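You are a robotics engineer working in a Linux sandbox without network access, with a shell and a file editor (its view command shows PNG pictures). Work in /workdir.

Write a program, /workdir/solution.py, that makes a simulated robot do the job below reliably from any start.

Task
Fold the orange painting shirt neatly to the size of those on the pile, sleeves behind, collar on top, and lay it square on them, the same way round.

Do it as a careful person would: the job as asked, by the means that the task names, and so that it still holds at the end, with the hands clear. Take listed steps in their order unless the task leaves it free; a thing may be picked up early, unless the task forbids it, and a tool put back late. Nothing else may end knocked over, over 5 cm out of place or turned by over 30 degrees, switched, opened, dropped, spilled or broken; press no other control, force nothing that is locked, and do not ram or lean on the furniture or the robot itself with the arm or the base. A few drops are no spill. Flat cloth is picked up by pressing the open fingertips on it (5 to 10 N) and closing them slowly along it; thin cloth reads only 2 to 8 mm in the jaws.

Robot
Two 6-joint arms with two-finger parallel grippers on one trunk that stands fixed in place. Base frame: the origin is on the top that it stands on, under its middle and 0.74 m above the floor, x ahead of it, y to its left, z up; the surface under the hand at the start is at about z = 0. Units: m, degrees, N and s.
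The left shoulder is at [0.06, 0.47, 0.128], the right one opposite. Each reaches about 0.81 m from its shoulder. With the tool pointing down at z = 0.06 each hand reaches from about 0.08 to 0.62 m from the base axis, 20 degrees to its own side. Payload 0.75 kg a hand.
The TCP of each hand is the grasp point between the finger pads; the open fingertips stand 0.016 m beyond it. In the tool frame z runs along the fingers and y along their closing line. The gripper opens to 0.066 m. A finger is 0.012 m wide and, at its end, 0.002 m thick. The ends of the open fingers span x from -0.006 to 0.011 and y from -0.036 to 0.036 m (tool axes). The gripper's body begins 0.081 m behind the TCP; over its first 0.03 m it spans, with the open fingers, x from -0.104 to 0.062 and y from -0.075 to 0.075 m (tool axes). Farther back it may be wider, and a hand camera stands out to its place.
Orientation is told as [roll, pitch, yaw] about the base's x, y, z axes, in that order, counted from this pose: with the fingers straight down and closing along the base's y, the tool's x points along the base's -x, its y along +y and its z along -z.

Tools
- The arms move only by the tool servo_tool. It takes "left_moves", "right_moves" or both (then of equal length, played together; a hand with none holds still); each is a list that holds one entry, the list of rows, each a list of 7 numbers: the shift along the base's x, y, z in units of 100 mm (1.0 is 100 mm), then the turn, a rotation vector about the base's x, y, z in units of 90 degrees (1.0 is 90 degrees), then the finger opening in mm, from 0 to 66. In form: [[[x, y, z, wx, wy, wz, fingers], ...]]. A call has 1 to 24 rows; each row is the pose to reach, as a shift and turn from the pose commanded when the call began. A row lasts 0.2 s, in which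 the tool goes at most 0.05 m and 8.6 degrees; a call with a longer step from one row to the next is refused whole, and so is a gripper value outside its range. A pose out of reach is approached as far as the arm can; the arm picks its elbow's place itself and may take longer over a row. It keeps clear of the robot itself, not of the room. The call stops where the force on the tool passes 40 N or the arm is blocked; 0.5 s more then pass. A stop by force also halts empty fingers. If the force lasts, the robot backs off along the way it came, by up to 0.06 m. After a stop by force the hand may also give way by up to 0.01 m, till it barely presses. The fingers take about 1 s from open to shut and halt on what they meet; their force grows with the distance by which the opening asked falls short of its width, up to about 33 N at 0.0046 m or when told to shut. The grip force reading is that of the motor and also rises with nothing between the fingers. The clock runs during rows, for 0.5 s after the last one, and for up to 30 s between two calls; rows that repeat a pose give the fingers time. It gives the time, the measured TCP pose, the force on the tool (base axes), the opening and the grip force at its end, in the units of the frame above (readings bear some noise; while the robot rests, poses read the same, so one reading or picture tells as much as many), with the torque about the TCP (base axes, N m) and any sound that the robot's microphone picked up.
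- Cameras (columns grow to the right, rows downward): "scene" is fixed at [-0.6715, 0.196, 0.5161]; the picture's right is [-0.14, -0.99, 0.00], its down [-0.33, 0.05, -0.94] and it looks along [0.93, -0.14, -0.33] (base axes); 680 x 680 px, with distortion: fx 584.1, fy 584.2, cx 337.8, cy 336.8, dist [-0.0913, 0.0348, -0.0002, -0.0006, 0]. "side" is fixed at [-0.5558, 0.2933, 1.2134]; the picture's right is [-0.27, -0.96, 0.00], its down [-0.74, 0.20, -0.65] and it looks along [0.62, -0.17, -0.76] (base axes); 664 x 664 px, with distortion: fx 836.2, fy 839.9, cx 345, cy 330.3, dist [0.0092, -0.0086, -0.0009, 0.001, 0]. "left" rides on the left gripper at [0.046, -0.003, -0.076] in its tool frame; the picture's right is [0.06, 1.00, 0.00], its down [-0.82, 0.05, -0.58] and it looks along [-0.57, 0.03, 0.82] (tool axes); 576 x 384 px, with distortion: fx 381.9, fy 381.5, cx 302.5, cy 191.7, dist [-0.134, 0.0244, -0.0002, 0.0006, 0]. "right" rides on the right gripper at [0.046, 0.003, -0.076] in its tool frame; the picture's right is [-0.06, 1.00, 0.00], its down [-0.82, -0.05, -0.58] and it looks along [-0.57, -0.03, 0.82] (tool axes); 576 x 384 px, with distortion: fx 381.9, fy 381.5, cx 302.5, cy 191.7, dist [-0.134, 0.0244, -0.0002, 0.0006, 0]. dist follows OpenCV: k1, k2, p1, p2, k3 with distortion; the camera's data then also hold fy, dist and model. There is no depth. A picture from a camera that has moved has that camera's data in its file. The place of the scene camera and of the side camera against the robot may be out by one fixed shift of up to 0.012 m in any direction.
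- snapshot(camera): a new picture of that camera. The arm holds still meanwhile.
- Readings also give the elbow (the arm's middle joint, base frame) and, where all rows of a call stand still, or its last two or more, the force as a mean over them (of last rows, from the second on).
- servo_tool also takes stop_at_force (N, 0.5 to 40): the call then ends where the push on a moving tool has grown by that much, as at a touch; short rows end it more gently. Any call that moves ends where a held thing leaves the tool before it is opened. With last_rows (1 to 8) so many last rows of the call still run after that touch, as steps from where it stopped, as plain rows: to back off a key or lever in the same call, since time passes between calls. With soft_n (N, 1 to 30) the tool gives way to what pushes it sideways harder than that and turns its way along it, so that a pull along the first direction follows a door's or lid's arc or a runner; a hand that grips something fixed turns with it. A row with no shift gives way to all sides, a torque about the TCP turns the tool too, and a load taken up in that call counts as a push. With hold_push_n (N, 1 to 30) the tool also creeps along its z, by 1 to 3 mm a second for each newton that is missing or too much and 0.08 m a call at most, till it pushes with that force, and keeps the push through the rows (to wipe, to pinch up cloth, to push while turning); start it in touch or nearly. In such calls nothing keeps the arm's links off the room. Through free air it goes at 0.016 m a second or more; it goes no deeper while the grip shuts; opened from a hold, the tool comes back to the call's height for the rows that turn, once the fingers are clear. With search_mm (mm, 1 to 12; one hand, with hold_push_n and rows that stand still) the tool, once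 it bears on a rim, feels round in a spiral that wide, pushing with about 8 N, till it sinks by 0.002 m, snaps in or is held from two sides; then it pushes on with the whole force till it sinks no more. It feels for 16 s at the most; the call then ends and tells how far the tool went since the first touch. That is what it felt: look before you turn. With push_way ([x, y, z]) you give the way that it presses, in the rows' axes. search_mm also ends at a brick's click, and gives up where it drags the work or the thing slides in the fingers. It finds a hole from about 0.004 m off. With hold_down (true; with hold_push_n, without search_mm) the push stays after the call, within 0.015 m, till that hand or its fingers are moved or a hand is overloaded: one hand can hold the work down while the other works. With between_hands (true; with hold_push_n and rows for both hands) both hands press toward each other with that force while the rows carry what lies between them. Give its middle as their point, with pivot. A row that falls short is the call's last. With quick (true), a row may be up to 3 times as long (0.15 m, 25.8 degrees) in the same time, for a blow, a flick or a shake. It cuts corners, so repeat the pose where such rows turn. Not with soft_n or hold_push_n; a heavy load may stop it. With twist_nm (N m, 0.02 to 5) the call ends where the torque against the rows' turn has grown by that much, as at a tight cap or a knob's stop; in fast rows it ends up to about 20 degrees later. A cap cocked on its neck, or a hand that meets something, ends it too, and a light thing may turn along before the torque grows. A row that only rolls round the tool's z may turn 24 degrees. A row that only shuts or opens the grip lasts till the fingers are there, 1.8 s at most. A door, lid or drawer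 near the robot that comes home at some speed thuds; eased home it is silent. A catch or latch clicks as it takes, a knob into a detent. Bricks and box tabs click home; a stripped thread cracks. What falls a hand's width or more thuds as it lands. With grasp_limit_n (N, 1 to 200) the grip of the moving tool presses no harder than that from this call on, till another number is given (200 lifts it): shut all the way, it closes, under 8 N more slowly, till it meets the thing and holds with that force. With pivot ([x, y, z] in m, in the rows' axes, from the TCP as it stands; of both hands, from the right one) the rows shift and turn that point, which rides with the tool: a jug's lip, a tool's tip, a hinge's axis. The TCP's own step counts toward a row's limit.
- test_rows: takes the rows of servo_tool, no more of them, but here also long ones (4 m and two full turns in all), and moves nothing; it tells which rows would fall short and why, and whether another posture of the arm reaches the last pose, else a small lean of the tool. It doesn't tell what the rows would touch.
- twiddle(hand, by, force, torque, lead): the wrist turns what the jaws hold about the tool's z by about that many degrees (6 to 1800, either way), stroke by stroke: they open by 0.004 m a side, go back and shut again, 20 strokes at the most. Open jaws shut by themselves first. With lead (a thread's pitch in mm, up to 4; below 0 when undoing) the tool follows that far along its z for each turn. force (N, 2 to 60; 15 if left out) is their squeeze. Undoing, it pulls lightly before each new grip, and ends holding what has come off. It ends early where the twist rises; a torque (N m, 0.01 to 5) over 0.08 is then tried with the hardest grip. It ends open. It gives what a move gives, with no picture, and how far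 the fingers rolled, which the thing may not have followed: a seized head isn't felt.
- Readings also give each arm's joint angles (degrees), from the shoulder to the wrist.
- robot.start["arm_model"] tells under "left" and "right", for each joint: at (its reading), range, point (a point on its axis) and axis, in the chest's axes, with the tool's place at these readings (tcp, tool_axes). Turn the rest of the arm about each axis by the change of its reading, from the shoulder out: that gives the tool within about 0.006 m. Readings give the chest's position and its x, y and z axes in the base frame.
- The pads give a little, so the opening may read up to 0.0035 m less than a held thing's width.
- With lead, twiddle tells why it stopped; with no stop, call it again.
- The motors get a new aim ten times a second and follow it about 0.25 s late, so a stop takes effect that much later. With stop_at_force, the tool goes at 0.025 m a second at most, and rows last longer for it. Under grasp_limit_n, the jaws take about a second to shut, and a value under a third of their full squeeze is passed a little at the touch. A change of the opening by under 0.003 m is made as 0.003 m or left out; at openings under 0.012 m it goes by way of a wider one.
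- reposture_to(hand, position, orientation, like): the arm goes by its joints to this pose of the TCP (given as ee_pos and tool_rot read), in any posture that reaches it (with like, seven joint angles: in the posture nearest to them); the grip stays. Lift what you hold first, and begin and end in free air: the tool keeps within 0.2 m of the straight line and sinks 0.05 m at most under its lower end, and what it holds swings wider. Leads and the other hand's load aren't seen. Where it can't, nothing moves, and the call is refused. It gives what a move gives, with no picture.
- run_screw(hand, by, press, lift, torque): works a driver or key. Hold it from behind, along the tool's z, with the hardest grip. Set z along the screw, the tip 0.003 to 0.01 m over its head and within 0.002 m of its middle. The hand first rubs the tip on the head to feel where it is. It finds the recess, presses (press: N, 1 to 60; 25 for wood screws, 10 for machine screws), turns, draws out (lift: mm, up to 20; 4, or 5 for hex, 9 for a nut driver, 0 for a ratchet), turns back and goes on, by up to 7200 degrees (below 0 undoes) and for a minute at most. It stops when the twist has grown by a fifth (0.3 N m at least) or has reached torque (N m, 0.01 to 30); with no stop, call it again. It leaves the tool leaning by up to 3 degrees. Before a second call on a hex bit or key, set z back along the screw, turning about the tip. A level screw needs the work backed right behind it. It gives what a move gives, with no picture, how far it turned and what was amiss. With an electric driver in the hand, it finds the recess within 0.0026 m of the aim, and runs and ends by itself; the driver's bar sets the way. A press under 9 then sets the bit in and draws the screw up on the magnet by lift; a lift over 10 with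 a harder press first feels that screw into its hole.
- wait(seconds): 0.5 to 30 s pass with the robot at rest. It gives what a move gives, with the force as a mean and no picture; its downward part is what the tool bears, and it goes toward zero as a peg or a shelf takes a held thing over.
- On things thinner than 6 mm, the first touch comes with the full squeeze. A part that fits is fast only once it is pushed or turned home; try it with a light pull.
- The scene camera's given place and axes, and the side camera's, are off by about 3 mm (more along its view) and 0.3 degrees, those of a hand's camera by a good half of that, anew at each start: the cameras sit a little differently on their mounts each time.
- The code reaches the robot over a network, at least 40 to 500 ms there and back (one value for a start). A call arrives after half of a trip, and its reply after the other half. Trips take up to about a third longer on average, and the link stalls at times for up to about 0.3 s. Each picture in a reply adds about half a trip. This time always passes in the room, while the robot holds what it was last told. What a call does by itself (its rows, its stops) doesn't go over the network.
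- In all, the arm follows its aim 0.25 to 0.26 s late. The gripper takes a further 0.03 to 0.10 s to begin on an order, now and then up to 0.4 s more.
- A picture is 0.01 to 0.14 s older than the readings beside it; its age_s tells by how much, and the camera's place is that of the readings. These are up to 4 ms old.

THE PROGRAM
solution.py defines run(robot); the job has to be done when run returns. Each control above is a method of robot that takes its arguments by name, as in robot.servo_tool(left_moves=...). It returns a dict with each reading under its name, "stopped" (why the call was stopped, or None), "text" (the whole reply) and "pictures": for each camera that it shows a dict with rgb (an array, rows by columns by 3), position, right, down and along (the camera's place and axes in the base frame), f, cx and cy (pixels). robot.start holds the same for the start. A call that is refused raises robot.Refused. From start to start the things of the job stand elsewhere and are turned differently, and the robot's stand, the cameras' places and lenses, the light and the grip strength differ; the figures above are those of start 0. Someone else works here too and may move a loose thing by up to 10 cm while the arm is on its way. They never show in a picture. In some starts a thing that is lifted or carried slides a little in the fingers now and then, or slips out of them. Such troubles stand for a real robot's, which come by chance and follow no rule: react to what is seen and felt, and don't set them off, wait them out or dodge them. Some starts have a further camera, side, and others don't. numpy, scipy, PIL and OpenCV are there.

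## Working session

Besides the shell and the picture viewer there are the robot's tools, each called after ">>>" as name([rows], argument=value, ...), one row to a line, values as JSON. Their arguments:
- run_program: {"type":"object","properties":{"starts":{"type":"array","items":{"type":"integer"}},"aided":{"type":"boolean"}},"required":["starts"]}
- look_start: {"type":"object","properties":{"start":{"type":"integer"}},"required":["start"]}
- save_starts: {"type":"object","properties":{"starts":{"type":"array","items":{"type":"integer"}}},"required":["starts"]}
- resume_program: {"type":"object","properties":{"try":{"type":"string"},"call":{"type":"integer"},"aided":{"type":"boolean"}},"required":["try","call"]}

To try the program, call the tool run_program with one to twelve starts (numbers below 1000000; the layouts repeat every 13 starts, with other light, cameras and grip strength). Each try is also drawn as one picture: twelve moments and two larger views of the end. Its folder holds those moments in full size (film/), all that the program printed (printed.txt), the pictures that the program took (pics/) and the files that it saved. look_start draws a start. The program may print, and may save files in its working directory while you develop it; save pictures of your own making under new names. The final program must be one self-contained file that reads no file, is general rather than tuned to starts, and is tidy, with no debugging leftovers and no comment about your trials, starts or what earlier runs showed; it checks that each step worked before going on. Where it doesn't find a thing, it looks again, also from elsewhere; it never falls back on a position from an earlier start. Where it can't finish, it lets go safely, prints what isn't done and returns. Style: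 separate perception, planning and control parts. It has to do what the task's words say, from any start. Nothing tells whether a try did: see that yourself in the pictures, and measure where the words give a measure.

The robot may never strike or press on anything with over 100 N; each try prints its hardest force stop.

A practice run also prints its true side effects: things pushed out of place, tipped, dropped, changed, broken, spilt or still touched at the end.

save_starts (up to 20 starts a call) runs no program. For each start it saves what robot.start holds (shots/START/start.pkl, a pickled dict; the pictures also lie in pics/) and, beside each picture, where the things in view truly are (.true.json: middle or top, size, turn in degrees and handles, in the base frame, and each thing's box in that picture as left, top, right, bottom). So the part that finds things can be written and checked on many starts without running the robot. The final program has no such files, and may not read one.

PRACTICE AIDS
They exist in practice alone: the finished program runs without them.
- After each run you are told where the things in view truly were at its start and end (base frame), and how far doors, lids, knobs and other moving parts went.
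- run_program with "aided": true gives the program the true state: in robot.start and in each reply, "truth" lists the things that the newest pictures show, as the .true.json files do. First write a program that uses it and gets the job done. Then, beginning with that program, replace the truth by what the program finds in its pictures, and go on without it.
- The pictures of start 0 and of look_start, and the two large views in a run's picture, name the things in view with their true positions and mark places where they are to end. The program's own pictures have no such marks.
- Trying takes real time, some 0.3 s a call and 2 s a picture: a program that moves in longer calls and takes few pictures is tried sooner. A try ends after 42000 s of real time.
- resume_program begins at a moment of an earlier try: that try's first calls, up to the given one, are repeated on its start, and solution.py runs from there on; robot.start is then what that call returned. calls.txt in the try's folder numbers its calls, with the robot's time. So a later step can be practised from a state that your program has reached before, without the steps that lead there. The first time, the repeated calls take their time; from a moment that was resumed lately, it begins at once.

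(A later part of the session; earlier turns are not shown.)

```bash
cd /workdir; cat src/27_folds.py src/30_control.py
```

```text
# ======================================================================================
# Planning: folding the shirt and stacking it
# ======================================================================================

WIPE = 0.03
CORNER_INSET = 0.024
# The sides of the folded shirt are pinched this much farther in than a single layer.
PACKET_BITE = 0.016
# How far from its shoulder a hand can pinch with its fingers upright, lay cloth down and carry it.
PINCH_REACH, LAY_REACH, CARRY_REACH = 0.62, 0.77, 0.775
# The lower half slides on by this much while the upper one is laid on it.
HEM_SLIDE = 0.022
# The hands tip the folded shirt up by this angle as they carry it, so that its collar does not droop and roll under.
NOSE_UP = 0.7
# The folder's hand tips over farther than the stacker's in the carry, which the two make up for by aiming off so.
CARRY_BIAS = np.array([[0.002, 0.003], [-0.002, 0.003]])
# On the pile, the shirt is smoothed at these distances from its rear end, by strokes of this length.
SMOOTHING_STATIONS, SMOOTHING_STROKE = (0.06, 0.14), 0.02
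# The shoulders are pinched this far beside the middle of the collar.
SHOULDER_LANE = 0.068


def side_fold(lie, sign, width):
    """The line about which one side is folded in. The strip tapers, so that its hem end hides under the chest."""
    ends = lie.place((np.array([[0, -0.0085], [0.42, -0.0045]]) + [0, width / 2 + FOLD_LOSS]) * [1, sign])
    return Frame(ends.mean(0), bearing(ends[1] - ends[0]) + sign * np.pi / 2)


def plan_side_fold(bench, room, sight, bite, lie, sign, fold):
    """Both hands carry a sleeve and a hem corner over a fold line, low enough to leave the rest of the cloth lying."""
    grips = np.array([sight.bite(grip, fold.ahead, bite) for grip in side_grips(sight, lie, sign)])
    reach, landing = fold.beyond(grips) - [0.004, 0.001], np.array([0.018, 0.014])
    arc = ((0, 0, 0, 3), (0.5, 0.5, 0.014, 1), (1, 0.8, 0.012, 1), (1.5, 0.5, landing + 0.004, 1), (2, 0, landing, 3))
    waypoints = [waypoint(at_height(grips - (travel * reach)[:, None] * fold.ahead, rise * reach + lift),
                          fold.angle + np.pi / 2, firmness) for travel, rise, lift, firmness in arc]
    outcome = np.where(fold.beyond(lie.place(PATTERN))[:, None] > 0, fold.origin, lie.place(PATTERN))
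    return Move(room, [bench.folder, bench.stacker], waypoints, outcome, fold.ahead, wipe=-WIPE * fold.ahead)


def plan_lengthwise(room, frame, stages, outward, wipe, outcome, **manner):
    """Both hands pinch an end of the cloth side by side and go through stages: their two places in the frame, a shift
    along it and a height."""
    firmness = np.r_[3, np.ones(len(stages) - 2), 3]
    waypoints = [waypoint(at_height(frame.to_table(places + [shift, 0]), height), frame.angle + np.pi / 2, firm)
                 for (places, shift, height), firm in zip(stages, firmness)]
    toe = 0.2 + 3 * max(0.13 - np.ptp(stages[0][0][:, 1]), 0)
    return cheapest(lambda *hands: Move(room, hands, waypoints, frame.to_table(outcome), outward * frame.ahead,
                                        wipe=wipe * frame.ahead, tilts=(toe, 0), **manner),
                    (HANDS, HANDS[::-1]), lambda move: 16 * (1 + move.axes_at(move.pinch)[:, 2, 2]).sum())


def stations_within(hand, strip, lanes, reach):
    """The stations of the strip at which a hand has one of the lanes within this reach."""
    stations = np.arange(-0.4, 0.7, 0.002)
    spans = norm(strip.places(stations[:, None], lanes) - SHOULDER[hand][:2]).min(1)
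    return stations[spans <= max(reach, spans.min())]


def shoulder_grips(oblong, depth):
    """Where to pinch the shoulders beside the collar, and how far the collar's tips reach beyond that."""
    lanes = oblong.collar_lane + SHOULDER_LANE * np.array([1, -1])
    edges = np.maximum(oblong.limits(lanes)[1], oblong.tips[:, 0] - 0.016)
    grips = np.column_stack([edges - depth, lanes])
    return grips, oblong.length - grips[:, 0].mean()


def closing_stages(pile, places, lead, hem):
    """The stages that bring the collar, which leads the hands so far, over a hem at that station and lay it down."""
    end = hem - HEM_SLIDE - (2 * (pile.length - 0.002) - BOTH_HALVES - lead)
    return [(places, hem + HEM_VIEW, 0.128), (places, end + 0.07, 0.118), (places, end, 0.02)]


def plan_towing(bench, room, strip, bite):
    """Draw the strip by its hem, over the pile if need be, until both hands can reach its collar."""
    lanes = strip.lanes(0.02, CORNER_INSET)
    grips = np.column_stack([strip.limits(lanes)[0] + bite, lanes])
    tow = np.clip(strip.length - 0.008 - stations_within(bench.stacker, strip, lanes, PINCH_REACH).max(),
                  0.05, -stations_within(bench.folder, strip, lanes, LAY_REACH).min())
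    landing = bench.pile.height + 0.026 if bench.pile.distance(strip.places(-tow, lanes)).min() < 0.06 else LOW
    stages = [(grips, 0, 0), (grips, 0.01, 0.08), (grips, 0.03 - tow, 0.09), (grips, -tow, landing)]
    return plan_lengthwise(room, strip.frame, stages, -1, -0.02, strip.corners() - [tow, 0])


def plan_half_fold(bench, room, strip, bite):
    """Draw the strip off the pile by its shoulders, then fold them over its hem, which brings the chest on top."""
    grips, lead = shoulder_grips(strip, 1.5 * bite - 0.005)
    abreast, lanes = grips - [grips[:, 0].mean(), 0], grips[:, 1]
    stations = np.arange(-0.1, strip.length, 0.002)
    crowded = bench.pile.distance(strip.places(stations[:, None], np.linspace(-0.07, 0.07, 5))).min(1) < 0.03
    clear, trail = stations[crowded].max(initial=stations[0]) + 0.105, BOTH_HALVES - 0.032 - lead

    def plan(reach):
        farthest = stations_within(bench.stacker, strip, lanes, reach).max()
        # Lifting the shoulders higher draws the strip on as well, where the reach runs out.
        gain = np.clip(clear + trail - farthest, 0, 0.055)
        turn_back, height = min(clear + trail - gain, farthest), 0.12 + 1.4 * gain
        hem = turn_back + gain - trail
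        stages = [(grips, 0, 0), (grips, 0.044, 0.06), *[(abreast, turn_back, height)] * 2,
                  *closing_stages(bench.pile, abreast * [-1, 1], lead, hem)]
        outcome = box([hem - 0.085, -strip.width / 2], [hem + 0.15, strip.width / 2])
        return plan_lengthwise(room, strip.frame, stages, 1, -WIPE, outcome, opening=bite + 0.021,
                               hem=Frame(strip.places(hem, 0), strip.frame.angle))

    return first_possible(plan, zip(CARRY_REACH - np.arange(0, 0.08, 0.02)), 4)


def can_refold(packet):
    """Whether the fingers can take the folded shirt's shoulders without its hem or the pile."""
    return packet.gap > 0.008 and 2 * packet.length - BOTH_HALVES > 0.04


def plan_refolding(bench, room, packet, bite):
    """Peel the upper half of the folded shirt back by its shoulders and lay it down again, true and to length."""
    hem = Frame(packet.places(BOTH_HALVES - packet.length, -packet.skew / 2), packet.frame.angle + np.pi)
    grips, lead = shoulder_grips(packet, bite + 0.01)
    grips = hem.to_local(packet.frame.to_table(grips))
    abreast = np.outer(packet.strip_lane + SHOULDER_LANE * np.array([-1, 1]), [0, 1])
    stages = [(grips, 0, 0), (grips, 0.085, 0.118), *closing_stages(bench.pile, abreast, lead, 0)]
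    outcome = hem.to_local(packet.frame.to_table(packet.corners()))
    return plan_lengthwise(room, hem, stages, -1, -WIPE, outcome, opening=bite + 0.024, hem=hem)


def place_on_pile(pile, packet):
    """The frame in which the folded shirt lies square on the pile."""
    return Frame(pile.frame.to_table([(pile.length - packet.length) / 2 - pile.tail, 0]), pile.frame.angle)


def sides_of_hands(bench, frame):
    """On which side of a frame on the pile (1 for its left) the folder works, and on which the stacker."""
    return np.sign(bench.side * frame.ahead[0]) * np.array([1, -1])


def plan_carrying(bench, room, packet, bite):
    """Both hands take the folded shirt by its sides and lay it on the pile, rear end first. They end by sinking
    straight down, so that the drooping collar is not pushed along."""
    source, target = packet.frame, place_on_pile(bench.pile, packet)
    signs = sides_of_hands(bench, target)
    held = packet.handles[(signs > 0).astype(int)] - np.outer(signs, [0, bite + PACKET_BITE]) - [2 * (bite - BITE), 0]
    grips, ends = source.to_table(held), target.to_table(held + CARRY_BIAS * [1, signs[0]])
    curve = held[0, 0] * np.array([[1.15, 1.25], [0.96, 0.94], [0.47, 0.7], [0.23, 0.5], [0.07, 0.31], [0, 0.125]])
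    laying = np.array([at_height(ends - lag * target.ahead, bench.pile.height + rise) for lag, rise in curve])
    before, after = wrap(bearing(np.array([grips[0] - grips[1], ends[0] - ends[1]])) - bench.side * np.pi / 2)
    waypoints = lift_and_lay(at_height(grips, 0.004), source.angle, after - before, laying, 0.5,
                             ((0.05, 0.4), (0.15, 0.9), (0.45, 1), (0.75, 1)))

    def plan(opening, wipe, toe, shift, pitch):
        tilts = [[(toe, pitch - NOSE_UP)] * 2, [(0.4 + shift, pitch), (0.4 - shift, pitch)]]
        return Move(room, [bench.folder, bench.stacker], waypoints, target.to_table(packet.corners()),
                    np.outer(signs, across(source.ahead)), opening, parting=0.026, tilts=tilts,
                    wipe=wipe * np.outer(signs, across(target.ahead)), thickness=0.0055)

    def flaw(move):
        turned = turn_between(move.axes_at(move.pinch), move.axes_at(move.release - 1))
        return ((turned + [0, NOSE_UP, 0]) ** 2 @ [0.5, 4, 10]).sum()

    def best_tilted(opening, wipe):
        options = itertools.product([opening], [wipe], (0.4, 0.2), (0, 0.3), (0.55, 0.35, 0.15))
        return cheapest(plan, options, flaw)

    return first_possible(best_tilted, ((0.06, 0.02), (0.06, 0.01), (0.046, 0.01), (0.046, 0)), 4)


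class Smoothing:
    """Joint tracks that set the open fingers of both hands down side by side on the stacked shirt, so far from its
    rear end, and lift them off again where they have stroked it toward its sides."""

    def __init__(self, bench, room, station, lane, toe):
        def vertical(places, rises):
            return trace([waypoint(at_height(places, pile.height + 0.02 + rise), pile.frame.angle + np.pi / 2, 3)
                          for rise in rises])

        pile, self.hands, self.opening = bench.pile, [bench.folder, bench.stacker], 56.0
        middle = pile.frame.to_table([station - pile.tail, 0])
        outward = np.outer(sides_of_hands(bench, pile.frame), across(pile.frame.ahead))
        self.starts = middle + min(lane + SMOOTHING_STROKE, 0.08) * outward
        landing, lifting = vertical(middle + lane * outward, (HOVER, 0)), vertical(self.starts, (0, HOVER))
        self.rows, self.pinch = np.concatenate([landing, lifting]), len(landing) - 1
        strokes = {hand: Stroke(hand, self.rows[:, i], self.opening, len(self.rows) - 1, -toe * outward[i])
                   for i, hand in enumerate(self.hands)}
        self.tracks, self.cost = plan_strokes(strokes, room)
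        self.cost += 30 * lane + 100 * max(0.028 - gap_between_arms(self.tracks["left"], self.tracks["right"]).min(), 0)


def plan_smoothing(bench, room, station):
    """Smooth the stacked shirt from as near its middle as the hands have room for."""
    return cheapest(lambda lane, toe: Smoothing(bench, room, station, lane, toe),
                    itertools.product((0.04, 0.05, 0.06), (0.25, 0.45)), lambda move: 0)


# ======================================================================================
# Control: moving the arms, pinching and letting go
# ======================================================================================

OPEN = 66.0
JOINT_FRICTION = np.radians([0.1, 0.42, 0.42, 0.15, 0.15, 0.1])
# Sag of each joint by the lever of the elbow, of the wrist and of the tool (radians per metre).
JOINT_SAG = np.radians([[0, 0, 0], [1.22, 1.63, 1.5], [0, 1.55, 0.6], [0, 0, 2.4], [0, 0, 1.5], [0, 0, 0]])


def sag(hand, q):
    """How far the soft joints give under the arm's weight."""
    def heights(q):
        elbow, tcp, axes = arm_chain(hand, q)
        tool = TOOL_LENGTH * axes[..., 2, 2]
        return np.stack([elbow[..., 2], tcp[..., 2] - tool, tool], -1)

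    levers = (heights(q[..., None, :] + 1e-4 * np.eye(6)) - heights(q)[..., None, :]) / 1e-4
    return -(JOINT_SAG * levers).sum(-1)


class Arms:
    """Both arms, driven by true joint angles: reading errors, sag and friction are made up for here."""

    def __init__(self, robot):
        self.robot = robot
        self.reply = robot.start
        self.room = Room()
        self.errors = {hand: np.zeros(9) for hand in HANDS}
        self.opening = {hand: OPEN for hand in HANDS}
        self.balance = {hand: WhiteBalance() for hand in HANDS}
        self.posture, self.order, self.drift = {}, {}, {}
        for hand in HANDS:
            self.catch_up(hand)

    def read_joints(self, hand):
        axes = Rotation.from_euler("xyz", self.reply[f"{hand}_tool_rot"], degrees=True).as_matrix() @ TOOL_DOWN
        return joints_for(hand, np.array(self.reply[f"{hand}_ee_pos"]), axes)[0]

    def catch_up(self, hand, sagged=True):
        """Take the arm's aim from its readings, as at the start or after a call that was cut short."""
        q = self.read_joints(hand)
        self.posture[hand] = q + self.errors[hand][:6]
        self.order[hand] = tool_pose(hand, q - sagged * sag(hand, q))
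        self.drift[hand] = np.zeros(6)

    def set_errors(self, errors):
        for hand in HANDS:
            self.posture[hand] = self.posture[hand] + (errors[hand] - self.errors[hand])[:6]
        self.errors = errors

    def tip(self, hand, measured=False):
        """The lower edge of the fingertips, as aimed at or as measured."""
        q = self.read_joints(hand) + self.errors[hand][:6] if measured else self.posture[hand]
        tcp, axes = tool_pose(hand, q)
        return tcp - tcp_at(np.zeros(3), axes)

    def holds(self, hand, thickness=0.0007):
        return self.opening[hand] == 0 and self.reply[f"{hand}_grip_width"] > thickness

    def view(self, hand):
        view = View(self.robot.snapshot(camera=hand)["pictures"][hand], hand, self.read_joints(hand))
        view.correct(self.errors[hand])
        self.balance[hand].apply(view)
        return view

    def orders_for(self, hand, track):
        """The poses to ask for so that the arm truly follows the track."""
        aims, before = [], self.posture[hand]
        for q in track:
            self.drift[hand] = np.clip(self.drift[hand] + (q - before) / np.radians(0.6), -1, 1)
            aims.append(q + JOINT_FRICTION * self.drift[hand])
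            before = q
        return tool_pose(hand, np.array(aims) - sag(hand, track) - self.errors[hand][:6])

    def play(self, tracks, openings=None, quick=False):
        """Follow tracks of joint angles, a row each; rows that are too long for one step are split."""
        count = len(next(iter(tracks.values())))
        tracks = {hand: np.vstack([self.posture[hand], track]) for hand, track in tracks.items()}
        longest, widest = (0.135, np.radians(23.5)) if quick else (0.0425, np.radians(7.2))
        parts = np.ones(count)
        for hand, track in tracks.items():
            tcp, axes = tool_pose(hand, track)
            parts = np.max([parts, norm(np.diff(tcp, axis=0)) / longest,
                            norm(turn_between(axes[:-1], axes[1:])) / widest], 0)
        times = np.concatenate([i + np.arange(1, n + 1) / n for i, n in enumerate(np.ceil(parts).astype(int))])
        grips = {hand: np.broadcast_to((openings or {}).get(hand, self.opening[hand]), count) for hand in tracks}
        for chunk in np.array_split(times, np.ceil(len(times) / 24)):
            self.send({hand: np.stack([np.interp(chunk, np.arange(count + 1), joint) for joint in track.T], -1)
                       for hand, track in tracks.items()},
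                      {hand: grips[hand][np.ceil(chunk - 1e-9).astype(int) - 1] for hand in tracks}, quick)

    def send(self, tracks, openings, quick):
        moves = {}
        for hand, track in tracks.items():
            tcp, axes = self.orders_for(hand, track)
            origin, origin_axes = self.order[hand]
            steps = norm(np.diff(np.vstack([origin, tcp]), axis=0))
            turns = norm(turn_between(np.concatenate([[origin_axes], axes[:-1]]), axes))
            quick = bool(quick or steps.max() > 0.0498 or turns.max() > np.radians(8.5))
            moves[f"{hand}_moves"] = [np.column_stack(
                [10 * (tcp - origin), turn_between(origin_axes, axes) / (np.pi / 2), openings[hand]]).tolist()]
            self.posture[hand], self.order[hand] = track[-1], (tcp[-1], axes[-1])
            self.opening[hand] = float(openings[hand][-1])
        self.servo(list(tracks), **moves, **({"quick": True} if quick else {}))
        if any(self.opening[hand] == 0 and not self.holds(hand) for hand in tracks):
            raise Trouble("the cloth slipped out of the fingers")

    def servo(self, hands, **arguments):
        try:
            self.reply = self.robot.servo_tool(**arguments)
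            astray = any(norm(self.tip(hand, True) - self.tip(hand)) > 0.035 for hand in hands)
            fault = self.reply["stopped"] or ((astray or "out of reach" in self.reply["text"]) and "it fell short")
        except self.robot.Refused as refusal:
            fault = str(refusal)
        if fault:
            self.room.caution = min(self.room.caution + 0.005, 0.015) * (fault == "it fell short")
            for hand in hands:
                self.catch_up(hand)
                width = min(1000 * self.reply[f"{hand}_grip_width"], OPEN)
                self.opening[hand] = width if width > 15 else 0.0
            raise Trouble(f"a move was cut short ({fault})")

    def go(self, postures, openings=None):
        """Move through free air."""
        fixed = [hand for hand in HANDS if self.opening[hand] == 0 and hand not in postures]
        rows = free_route(self.posture, {**self.posture, **postures}, self.room, fixed)
        moving = [hand for hand in HANDS if hand in postures or np.abs(rows[hand] - self.posture[hand]).max() > 1e-6]
        self.play({hand: np.vstack([rows[hand], rows[hand][-1]]) for hand in moving}, openings, quick=True)

    def take_up(self, postures, opening=OPEN):
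        """Go to these postures with empty hands; an arm that has none is parked."""
        goal = {hand: np.r_[PARKED[:5], self.posture[hand][5]] for hand in HANDS}
        goal = {hand: q for hand, q in goal.items()
                if np.abs(q - self.posture[hand]).max() > 1e-3 or self.opening[hand] != OPEN}
        if goal or postures:
            self.go({**goal, **postures}, {hand: opening if hand in postures else OPEN for hand in HANDS})

    def anchor(self, hand):
        """Tell the robot the hand's order outright, since presses and stops shift it by amounts known only roughly."""
        tcp, axes = self.order[hand]
        try:
            self.reply = self.robot.reposture_to(
                hand=hand, position=tcp.tolist(), like=self.reply[f"{hand}_joint angles"],
                orientation=Rotation.from_matrix(axes @ TOOL_DOWN).as_euler("xyz", degrees=True).tolist())
        except self.robot.Refused:
            self.catch_up(hand)

    def approach(self, move):
        """Set the open fingers down where a move begins."""
        self.take_up({hand: track[0] for hand, track in move.tracks.items()}, move.opening)
        for hand in move.hands:
            self.anchor(hand)
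        self.follow(move, np.r_[1:move.pinch + 1], move.opening)

    def press(self, move, push, shares, opening=0.0):
        """Press the fingertips on the cloth with this force (N) while they go, row by row and by these shares, to the
        move's starts and to this opening."""
        starts = {hand: self.tip(hand, True) for hand in move.hands}
        sweeps = {hand: at_height(spot - self.tip(hand)[:2], 0) for hand, spot in zip(move.hands, move.starts)}
        grips = np.interp(shares, [0, 1], [move.opening, opening])
        moves = {}
        for hand, sweep in sweeps.items():
            moves[f"{hand}_moves"] = [np.column_stack(
                [10 * np.outer(shares, sweep), np.zeros((len(shares), 3)), grips]).tolist()]
            tcp, axes = tool_pose(hand, self.posture[hand])
            self.posture[hand], self.opening[hand] = joints_for(hand, tcp + sweep, axes)[0], opening
        self.servo(move.hands, **moves, hold_push_n=push, push_way=[0, 0, -1])
        for hand, sweep in sweeps.items():
            tcp, axes = self.order[hand]
            self.order[hand] = tcp + sweep + ((self.tip(hand, True) - starts[hand])[2] - 0.001) * UP, axes

    def pinch(self, move, push):
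        """Shut the fingers slowly on the cloth; if they are stopped on the way, they go on from there."""
        for shares in ([0] * 7 + [0.16, 0.32, 0.48, 0.64, 1], [1, 1]):
            with contextlib.suppress(Trouble):
                return self.press(move, push, shares)
            for hand in move.hands:
                self.catch_up(hand, sagged=not self.reply["stopped"])

    def smooth(self, move):
        """Stroke the cloth outward with both hands, pressing lightly and alike so that it stays in place."""
        self.approach(move)
        self.press(move, 3, [0] * 10 + [0.2, 0.4, 0.6, 0.8, 1, 1], move.opening)
        self.follow(move, np.r_[move.pinch + 2:len(move.rows)], move.opening)

    def follow(self, move, rows, openings):
        self.play({hand: track[rows] for hand, track in move.tracks.items()}, dict.fromkeys(move.hands, openings))

    def back_out(self, move):
        """Undo a pinch and draw back."""
        self.follow(move, np.r_[move.pinch, move.pinch, move.pinch:-1:-1], move.opening)

    def finish(self, move):
        """Carry the cloth on from the move's pause, let go and draw back."""
        rows = np.r_[move.pause + 1:move.release + 1, move.release, move.release:len(move.rows)]
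        self.follow(move, rows, move.openings[-1] * (np.arange(len(rows)) > move.release - move.pause))

    def lead(self, hand, places):
        """Move one hand's fingertips on from where they are, through these places."""
        rows = trace([waypoint(np.array([place]), 0, 0) for place in [self.tip(hand), *places]])[:, 0]
        tracks, _ = plan_strokes({hand: Stroke(hand, rows, self.opening[hand])}, self.room, self.posture)
        self.play({hand: tracks[hand][1:]})

    def open(self, hands, opening):
        self.play({hand: self.posture[hand][None] for hand in hands}, dict.fromkeys(hands, opening))

    def drop(self, hand):
        """Open a hand where it stands, whatever else has failed."""
        self.opening[hand] = OPEN
        with contextlib.suppress(Trouble):
            self.servo([hand], **{f"{hand}_moves": [[[0, 0, 0, 0, 0, 0, OPEN]]]})
```

```bash
cd /workdir; cat src/14_shirt.py
```

```text
# ======================================================================================
# Perception: the shirt
# ======================================================================================

# The flat pattern: along from the middle of the hem toward the collar, and across.
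HEM_CORNER, ARMPIT, CUFF_LOW, CUFF_TOP, SHOULDER_SEAM, COLLAR_TIP, NAPE = np.array(
    [[0, 0.155], [0.256, 0.157], [0.244, 0.197], [0.33, 0.251], [0.395, 0.136], [0.44, 0.052], [0.427, 0]])
HALF_PATTERN = np.array([HEM_CORNER, ARMPIT, CUFF_LOW, CUFF_TOP, SHOULDER_SEAM, [0.428, 0.064], COLLAR_TIP,
                         [0.429, 0.035]])
PATTERN = np.vstack([HALF_PATTERN, NAPE, HALF_PATTERN[::-1] * [1, -1]])
PATTERN_RIM = around(PATTERN, 0.02)
PATTERN_DEPTH = depth_inside(polygon_mask(PATTERN)) - CELL / 2
# The rounded edge of a fold lies this far inside the line about which the cloth is mirrored.
FOLD_LOSS = 0.006
# Freshly folded, the shirt is about this high, and its flower lies at this place of the pattern.
PACKET_HEIGHT, FLOWER = 0.036, np.array([0.27, 0])
# The neckline curves round this place, as seen from the flower.
NECK_MIDDLE = np.array([0.165, 0])
# Its upper and lower halves are together this long; the rest goes into its round crease.
BOTH_HALVES = 0.403
# The hands that carry the collar over the strip see its hem from this far back.
HEM_VIEW = 0.115


class Sight:
    """The shirt's silhouette on a level plane, each cell from the camera that sees it best."""

    def __init__(self, bench, height):
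        self.bench, self.height = bench, height
        self.views = []
        self.rgb = np.zeros(MAP_SHAPE + (3,), np.uint8)
        self.quality = np.zeros(MAP_SHAPE)
        self.ground = (bench.on_table(MAP_XY) > 0.004) & (bench.clearance(MAP_XY) > 0.004)
        self.cloth = self.depth = self.outline = self.petals = self.unknown = self.leeway = self.rim = None

    def add(self, view):
        points = at_height(MAP_XY, self.height)
        rgb = view.sample(points)
        robot = morph(~(is_orange(rgb) | is_blue(rgb)) & (rgb.max(-1) < 88), cv2.MORPH_OPEN, 3)
        clear = (view.sample(points, clear_of_fingers(view)) == 255) & ~morph(robot, cv2.MORPH_DILATE, 3)
        quality = (clear & ~self.bench.pile.shadow(view, self.height)) * unit(view.position - points)[..., 2]
        better = (quality > np.maximum(self.quality, 0.5)) & self.ground
        self.rgb[better], self.quality[better] = rgb[better], quality[better]
        self.views.append(view)
        self.trace_cloth()

    def trace_cloth(self):
        blue = is_blue(self.rgb)
        parts = blobs(morph(morph(is_orange(self.rgb) | blue, cv2.MORPH_CLOSE, 2), cv2.MORPH_OPEN, 1), 150)
        parts = [part for part in parts if blue[part].mean() < 0.5]
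        if parts:
            self.cloth = ndimage.binary_fill_holes(parts[0])
            self.depth, self.outline = depth_inside(self.cloth), outline(self.cloth)
            self.petals = morph(blue, cv2.MORPH_OPEN, 2) & polygon_mask(hull(self.outline))
            self.unknown = ((self.quality == 0) | (depth_inside(self.petals) > -0.042)) & ~self.cloth
            may_hide = self.depth > np.where(self.bench.on_table(MAP_XY) > 0.004, -0.025, -0.1)
            self.leeway = depth_inside(self.cloth | (self.unknown & may_hide))
            rim = self.outline[::3]
            known = read_map(depth_inside(self.unknown), rim) < -0.006
            self.rim = rim[known] if known.sum() > 10 else rim

    def gaps(self):
        """The cells that have still to be looked at."""
        wanted = (self.quality < 0.8) & self.ground & (self.bench.clearance(MAP_XY) > 0.02)
        if self.cloth is not None:
            wanted &= (self.depth > -0.012) & ((self.depth < 0.02) | (self.quality == 0))
        return morph(wanted, cv2.MORPH_OPEN, 2)

    def share(self):
        """The silhouette's area against that of the flat shirt."""
        return 0.0 if self.cloth is None else self.cloth.sum() / (PATTERN_DEPTH > -CELL / 2).sum()

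    def shows_print(self):
        return self.petals.sum() > 120

    def corners(self):
        """The points of the outline that stick out: their indices, and how sharp they are (0.5 if square)."""
        window = disc(14).astype(np.float32)
        filled = cv2.filter2D(self.cloth.astype(np.float32), -1, window / window.sum())
        sharpness = ndimage.gaussian_filter1d(1 - 2 * read_map(filled, self.outline), 1.5, mode="wrap")
        peaks = (sharpness == ndimage.maximum_filter1d(sharpness, 21, mode="wrap")) & (sharpness > 0.08)
        peaks[np.argmax(sharpness)] = True
        return np.nonzero(peaks)[0], sharpness[peaks]

    def ranked_corners(self, merit):
        """The corners, those first that are sharp, clear of the pile and of high merit (a function of their places)."""
        indices, sharpness = self.corners()
        corners = self.outline[indices]
        return corners[np.argsort(2 * (self.bench.pile.distance(corners) < 0.035) - merit(corners) - 0.06 * sharpness)]

    def stitches(self):
        """For each point of the outline, how clearly (0 to 1) the dark line of a hem runs along it."""
        rim = ndimage.gaussian_filter1d(self.outline, 2, axis=0, mode="wrap")
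        inward = across(unit(ndimage.gaussian_filter1d(self.outline, 3, axis=0, order=1, mode="wrap")))
        points = rim[:, None] + np.linspace(0.006, 0.022, 17)[:, None] * inward[:, None]
        shade = ndimage.gaussian_filter1d(read_map(np.log(self.rgb[..., 0] + 5.0), points), 3, axis=0, mode="wrap")
        groove = np.minimum(shade[:, :-8], shade[:, 8:]) - shade[:, 4:-4]
        return np.clip((groove.max(1) - 0.02) / 0.05, 0, 1)

    def grip_at(self, corner):
        """Where to pinch a corner: a frame just inside it that heads out of the cloth."""
        middle = MAP_XY[self.cloth & (norm(MAP_XY - corner) < 0.03)].mean(0)
        free = MAP_XY[self.depth > 0.004]
        free = free[(self.bench.on_table(free) > 0.026) & (norm(free) > MAST_BERTH + 0.005)]
        return Frame(free[np.argmin(norm(free - middle))], bearing(corner - middle))

    def bite(self, point, outward, depth):
        """The place on a line through the point that lies so deep inside the cloth's edge; farther in where the
        fingers would have no room at the edge."""
        line = point + np.arange(0.025, -0.1, -0.001)[:, None] * outward
        fit = (read_map(self.depth, line + depth * outward) > 0) & (self.bench.on_table(line) > 0.014 + depth)
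        fit &= norm(line + 0.01 * outward) > MAST_BERTH - 0.017 + depth
        return line[np.argmax(fit)] if fit.any() else point

    def corner_near(self, expected, outward):
        """The point of the silhouette that stands for a corner expected there."""
        return self.outline[np.argmax((self.outline - expected) @ outward - 0.5 * norm(self.outline - expected))]


class Lie:
    """How the shirt lies: the pattern's frame, its stretch and shear, and the lines (frames that head out of
    the cloth) about which parts of it are folded over."""

    def __init__(self, frame, folds=(), strain=(0, 0, 0)):
        self.frame, self.folds, self.strain = frame, list(folds), np.asarray(strain, float)
        self.warp = np.array([[1 + strain[0], 0], [strain[2], 1 + strain[1]]])

    def place(self, pattern_points):
        """Where points of the pattern would lie without the folds."""
        return self.frame.to_table(np.asarray(pattern_points) @ self.warp)

    def in_pattern(self, xy):
        return self.frame.to_local(xy) @ np.linalg.inv(self.warp)

    def flat_depth(self, xy):
        return read_map(PATTERN_DEPTH, self.in_pattern(xy))

    def depth(self, xy):
        """How far points lie inside the silhouette that the shirt has if it lies so."""
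        depth = np.max([self.flat_depth(xy)] + [self.flat_depth(fold.mirror(xy)) for fold in self.folds], 0)
        for fold in self.folds:
            depth = np.minimum(depth, -fold.beyond(xy) - FOLD_LOSS)
        return depth

    def lack(self, sight, pattern_points=PATTERN_RIM):
        """How far points of the pattern fall outside the cloth that is seen."""
        xy = self.place(pattern_points)
        for fold in self.folds:
            beyond = fold.beyond(xy)
            xy = xy - (beyond + np.maximum(np.abs(beyond), FOLD_LOSS))[..., None] * fold.ahead
        return np.maximum(-read_map(sight.leeway, xy), 0)

    def misfit(self, sight, stride=1):
        """The mean distance between the two silhouettes."""
        return sum(np.minimum(np.abs(misses), 0.03).mean(-1)
                   for misses in (self.depth(sight.rim[::2 * stride]), self.lack(sight, PATTERN_RIM[::stride])))

    def refined(self, sight):
        """The lie near this one that fits the silhouette best; its folds keep close to their places in the cloth."""
        def creases(lie):
            return np.ravel([fold.beyond(lie.place([[0, 0], NAPE])) for fold in lie.folds])

        def varied(change):
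            folds = [Frame(fold.to_table([shift, 0]), fold.angle + 4 * swing)
                     for fold, (shift, swing) in zip(self.folds, change[6:].reshape(-1, 2))]
            return Lie(Frame(self.frame.origin + change[:2], self.frame.angle + 4 * change[2]), folds, 4 * change[3:6])

        def residuals(change):
            lie = varied(change)
            misses = np.r_[lie.depth(sight.rim), lie.lack(sight)]
            return np.r_[misses / np.hypot(1, misses / 0.005) ** 0.7, [0.8, 0.8, 0.3] * lie.strain, 0.2 * change,
                         2 * (creases(lie) - creases(self))]

        start = np.r_[0, 0, 0, self.strain / 4, np.zeros(2 * len(self.folds))]
        return varied(least_squares(residuals, start, x_scale=0.01, max_nfev=30).x)


class Flank:
    """A guess at one side of the shirt: two corners of the outline as its hem corner and the top of its cuff.

    sign tells on which side of the pattern it lies; the doubt is small if the cloth between and beside the corners
    is shaped and stitched as a side seam and a sleeve are.
    """

    def __init__(self, sight, stitches, hem, cuff, sign, hem_sharpness):
        def stray(anchor, pattern_anchor, *stations):
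            line = np.concatenate([np.linspace(a, b, 8) for a, b in zip(stations, stations[1:])])
            points = Frame(anchor, angle + swings[:, None]).to_table((line - pattern_anchor) * [1, sign])
            return np.minimum(np.abs(read_map(sight.depth, points)), 0.03).mean(1)

        def stitched(index, first, last):
            return stitches.take(index + sign * np.arange(first, last), mode="wrap").mean()

        self.hem, self.cuff, self.sign = sight.outline[hem], sight.outline[cuff], sign
        chord, swings = (CUFF_TOP - HEM_CORNER) * [1, sign], np.radians(np.arange(-30, 31, 3))
        angle = bearing(self.cuff - self.hem) - bearing(chord)
        seam = stray(self.hem, HEM_CORNER, HEM_CORNER, ARMPIT - [0.04, 0]) + 0.01 * np.abs(swings)
        sleeve = (stray(self.cuff, CUFF_TOP, CUFF_TOP, CUFF_LOW, ARMPIT, ARMPIT - [0.04, 0])
                  + stray(self.cuff, CUFF_TOP, CUFF_TOP, SHOULDER_SEAM) + 0.02 * np.abs(swings))
        self.body = Frame(self.hem, angle + swings[np.argmin(seam)])
        self.sleeve = Frame(self.cuff, angle + swings[np.argmin(sleeve)])
        self.doubt = (seam.min() + sleeve.min() + 0.15 * abs(norm(self.cuff - self.hem) - 0.335)
                      + 0.01 * (1 - stitched(cuff, 3, 33)) + 0.006 * stitched(cuff, -50, -5)
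                      + 0.009 * stitched(hem, -90, -5) + 0.02 * max(0.4 - hem_sharpness, 0))


def find_flanks(sight):
    """All guesses at a side of the shirt, the likeliest first."""
    stitches, corners = sight.stitches(), list(zip(*sight.corners()))
    return sorted((Flank(sight, stitches, hem, cuff, sign, sharpness)
                   for (hem, sharpness), (cuff, _), sign in itertools.product(corners, corners, (1, -1))
                   if 0.24 < norm(sight.outline[hem] - sight.outline[cuff]) < 0.39), key=lambda flank: flank.doubt)


def fit_flat(sight):
    """The flat lie that explains the silhouette best."""
    angles = np.radians(np.arange(0, 360, 5))
    origins = Frame(MAP_XY[sight.cloth].mean(0), angles).to_table([-0.22, 0])
    misfits = Lie(Frame(origins[:, None], angles[:, None])).misfit(sight)
    return min((Lie(Frame(origins[i], angles[i])).refined(sight) for i in np.argsort(misfits)[:4]),
               key=lambda lie: lie.misfit(sight))


def is_flat(sight, lie, ease=0.0):
    """Whether the shirt's body lies as the pattern does, whatever the sleeves do; ease (m) widens the limits."""
    lanes, lack = np.abs(PATTERN_RIM[:, 1]), lie.lack(sight)
    body, excess = lack[lanes < ARMPIT[1] + 0.003], np.maximum(-lie.depth(sight.rim), 0)
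    return (body.mean() + excess.mean() < 0.004 + ease / 2 and max(body.max(), excess.max()) < 0.03 + 2 * ease
            and lack[lanes < (0.075 if lie.folds else 0.11)].max() < 0.015 + ease
            and np.abs(lie.strain).max() < 0.07 and lie.strain[:2].sum() > -0.065 - 5 * ease)


class Oblong:
    """The box round a silhouette with two straight sides. Its frame lies at its rear end and heads along its middle
    to the tips of the collar; the bulge tells how far anything sticks out at its sides or rear."""

    def __init__(self, sight, angle):
        self.sight, self.frame = sight, Frame(MAP_XY[sight.cloth].mean(0), angle)
        for _ in range(3):
            along = self.frame.beyond(sight.outline)
            stations = np.linspace(along.min() + 0.02, along.max() - 0.055, 61)
            apart = sight.bench.pile.distance(self.places(stations[:, None], np.linspace(-0.1, 0.1, 7))).min(1)
            stations = stations[apart >= min(0.025, np.percentile(apart, 75))]
            right, left = self.limits(stations, 1)
            self.width = np.median(left - right)
            plain = np.argsort(np.abs(left - right - self.width))[:3 * len(stations) // 4]
            slope, offset = np.polyfit(stations[plain], (left + right)[plain] / 2, 1)
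            self.frame = Frame(self.frame.to_table([0, offset]), self.frame.angle + np.arctan(slope))
        lanes = np.linspace(0.02, 0.08, 31) * [[1], [-1]]
        rear = np.percentile(self.limits(lanes[:, -10:])[0], 30)
        self.frame = Frame(self.frame.to_table([rear, 0]), self.frame.angle)
        front = self.limits(lanes)[1]
        self.tips = np.column_stack([front.max(1), lanes[[0, 1], front.argmax(1)]])
        self.length, self.collar_lane = self.tips.mean(0)
        local = self.frame.to_local(sight.outline)
        self.bulge = max(np.abs(local[:, 1]).max() - self.width / 2, -local[:, 0].min())

    def limits(self, offsets, axis=0):
        """Where the cloth begins and ends on lines that run along an axis of the frame, at these offsets from it."""
        steps = np.arange(-0.3, 0.5, 0.001)
        local = np.stack(np.broadcast_arrays(steps, np.asarray(offsets)[..., None]), -1)
        inside = read_map(self.sight.depth, self.frame.to_table(np.roll(local, axis, -1))) > 0
        return steps[inside.argmax(-1)], steps[::-1][inside[..., ::-1].argmax(-1)]

    def lanes(self, station, inset):
        """Two offsets from the middle that lie so far inside the cloth's sides at a station."""
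        return np.array(self.limits(station, 1)) + [inset, -inset]

    def places(self, stations, lanes):
        return self.frame.to_table(np.stack(np.broadcast_arrays(stations, lanes), -1))

    def corners(self):
        return box([0, -self.width / 2], [self.length, self.width / 2])


def find_hem(views, pile, expected):
    """The frame of a strip that lies about as expected, from pictures of its hem end; None if that is not clear."""
    xy = expected.to_table(lattice([-0.08, -0.17], [HEM_VIEW - 0.045, 0.17], CELL))
    cloth = np.any([is_orange(view.sample(at_height(xy, 0.008))) for view in views], 0) & (pile.distance(xy) > 0.01)
    cloth = morph(cloth, cv2.MORPH_OPEN, 2)
    lanes = np.nonzero(cloth[:-10].any(0))[0]
    if len(lanes) < 40:
        return None
    ends = expected.to_local(xy[cloth.argmax(0)[lanes], lanes])
    ends = ends[np.abs(ends[:, 0] - np.median(ends[:, 0])) < 0.025][6:-6]
    if len(ends) < 25:
        return None
    hem = Frame(expected.to_table(ends.mean(0)), expected.angle - np.arctan(np.polyfit(*ends.T[::-1], 1)[0]))
    local = hem.to_local(xy[cloth])
    right, left = np.percentile(local[local[:, 0] < 0.03, 1], [1, 99])
    if abs(left - right - pile.width + 0.02) > 0.04 or abs(hem.angle - expected.angle) > 0.45:
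        return None
    middle = hem.to_table([-CELL / 2, (left + right) / 2])
    swing = -expected.to_local(middle)[1] / pile.length
    return Frame(middle, (hem.angle + expected.angle + swing) / 2)


def neck_seam(view, chest, height):
    """How clearly the dark seam shows that runs round the front of the collar."""
    rays = np.arange(0.035, 0.095, 0.001)[:, None] * heading(np.radians(np.arange(100, 261)))[:, None]
    shade = np.log(view.sample(at_height(chest.to_table(NECK_MIDDLE + rays), height))[..., 0] + 5.0)
    shade = cv2.GaussianBlur(shade, (0, 0), 0.6, sigmaY=1.5)
    grooves = np.clip(np.minimum(shade[:, :-6], shade[:, 6:]) - shade[:, 3:-3], -0.03, 0.1)
    best = grooves[0]
    for row in grooves[1:]:
        best = row + ndimage.grey_dilation(best, structure=[-0.04, 0, -0.04])
    return best.max() / len(grooves)


def neck_shadow(view, chest, height):
    """How much darker than the chest the back of the collar is, as it gets when it rolls under."""
    local = lattice([0.07, -0.06], [0.175, 0.06], 0.001)
    rgb = view.sample(at_height(chest.to_table(local), height))
    shade, cloth = cv2.GaussianBlur(np.log(rgb[..., 1] + 5.0), (0, 0), 1.5), morph(is_orange(rgb), cv2.MORPH_ERODE, 2)
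    front, back = cloth & (local[..., 0] < 0.11), cloth & (local[..., 0] > 0.135) & (np.abs(local[..., 1]) < 0.04)
    return np.median(shade[front]) - np.percentile(shade[back], 15) if min(front.sum(), back.sum()) > 20 else 0.0


def ripple(view, chest, height):
    """How uneven the chest is (1 at a low ridge), by its shading and by how far the flower is out of shape."""
    local = lattice([-0.034, -0.07], [0.14, 0.07], 0.001)
    rgb = view.sample(at_height(chest.to_table(local), height))
    shade, orange, petals = np.log(rgb[..., 1] + 5.0), is_orange(rgb), is_blue(rgb)[:69, 36:105]
    plain, waves = (local[..., 0] > -0.02) & (norm(local - NECK_MIDDLE) > 0.075), []
    for colour in (orange, ~orange & (rgb.min(-1) > 0.75 * rgb.max(-1))):
        mask = morph(colour, cv2.MORPH_ERODE, 3) & plain
        fine, coarse = (np.divide(*[ndimage.gaussian_filter(layer * mask, width, mode="constant")[mask]
                                    for layer in (shade, 1.0)]) for width in (2, 12))
        waves.append(fine - coarse)
    return max(np.concatenate(waves).std() / 0.033, (petals ^ np.rot90(petals)).mean() / 0.16)


class Packet(Oblong):
    """The folded shirt, made from a strip that had its collar in a certain lane.

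    The skew tells how far its upper half lies to the left of the lower one, the stray how far its collar ends from
    where the chest says it should. Where the gap to the pile is too small to see the collar's tips, the chest stands
    in for them. Its handles are the places of its sides, right and left, at which a pinch takes the hem along.
    """

    def __init__(self, sight, chest, view, strip_lane):
        super().__init__(sight, chest.angle)
        self.chest, self.strip_lane = chest, strip_lane
        self.seam, self.shadow = (measure(view, chest, PACKET_HEIGHT / 2) for measure in (neck_seam, neck_shadow))
        self.ripple = ripple(view, chest, PACKET_HEIGHT)
        neckline = chest.to_table(np.vstack([COLLAR_TIP * [[1, 1], [1, -1]], NAPE]) - FLOWER)
        self.gap = sight.bench.pile.distance(neckline).min()
        expected = self.frame.to_local(neckline[:2])
        if self.gap < 0.02:
            self.tips, self.length = expected, expected[:, 0].mean()
        self.collar_lane = (self.tips[:, 1].mean() + expected[:, 1].mean()) / 2
        strays = np.abs(self.tips - expected)[:, 0]
        self.stray = max(strays.mean(), strays.max() - 0.008, -read_map(sight.leeway, neckline[2]))
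        self.skew = 2 * (self.collar_lane + strip_lane)
        station = min(BOTH_HALVES - self.length - 0.022, self.length - 0.068, 0.145)
        self.handles = np.array([[station, lane] for lane in self.limits(station, 1)])

    def is_sound(self, pile, ease):
        """Whether it is neat, apart from how its halves lie on each other."""
        return (-0.021 - ease < self.width - pile.width < 0.021 + ease + abs(self.skew) / 4
                and self.bulge < 0.012 + ease and self.stray < 0.018 + ease
                and abs(self.frame.to_local(self.chest.origin)[1]) < 0.014 + 2 * ease)

    def is_square(self, pile, ease):
        """Whether its upper half lies true, smooth and to length on the lower one."""
        return (-0.013 - ease < self.length - pile.length < 0.007 + ease and abs(self.skew) < 0.026 + 2 * ease
                and abs(self.collar_lane) < 0.016 + ease and self.ripple < 1.5 + 100 * ease)

    def collar_kept(self, view, chest, floor):
        """How well (1 if fully) the collar still shows now that the packet lies on a floor of this height."""
        seam, shadow = (measure(view, chest, floor + PACKET_HEIGHT / 2) for measure in (neck_seam, neck_shadow))
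        return seam / max(self.seam, 0.005) - (shadow - self.shadow)

    def follow(self, chest):
        """Take the packet to lie where its chest is seen now."""
        self.frame = Frame(chest.to_table(self.chest.to_local(self.frame.origin)),
                           self.frame.angle + chest.angle - self.chest.angle)
        self.chest = chest


def overhang(view, pile):
    """How far cloth reaches beyond the pile's edges."""
    cloth = morph(is_orange(view.sample(at_height(MAP_XY, pile.height + PACKET_HEIGHT / 2))), cv2.MORPH_OPEN, 1)
    return pile.distance(outline(blobs(cloth, 1)[0])).max()
```

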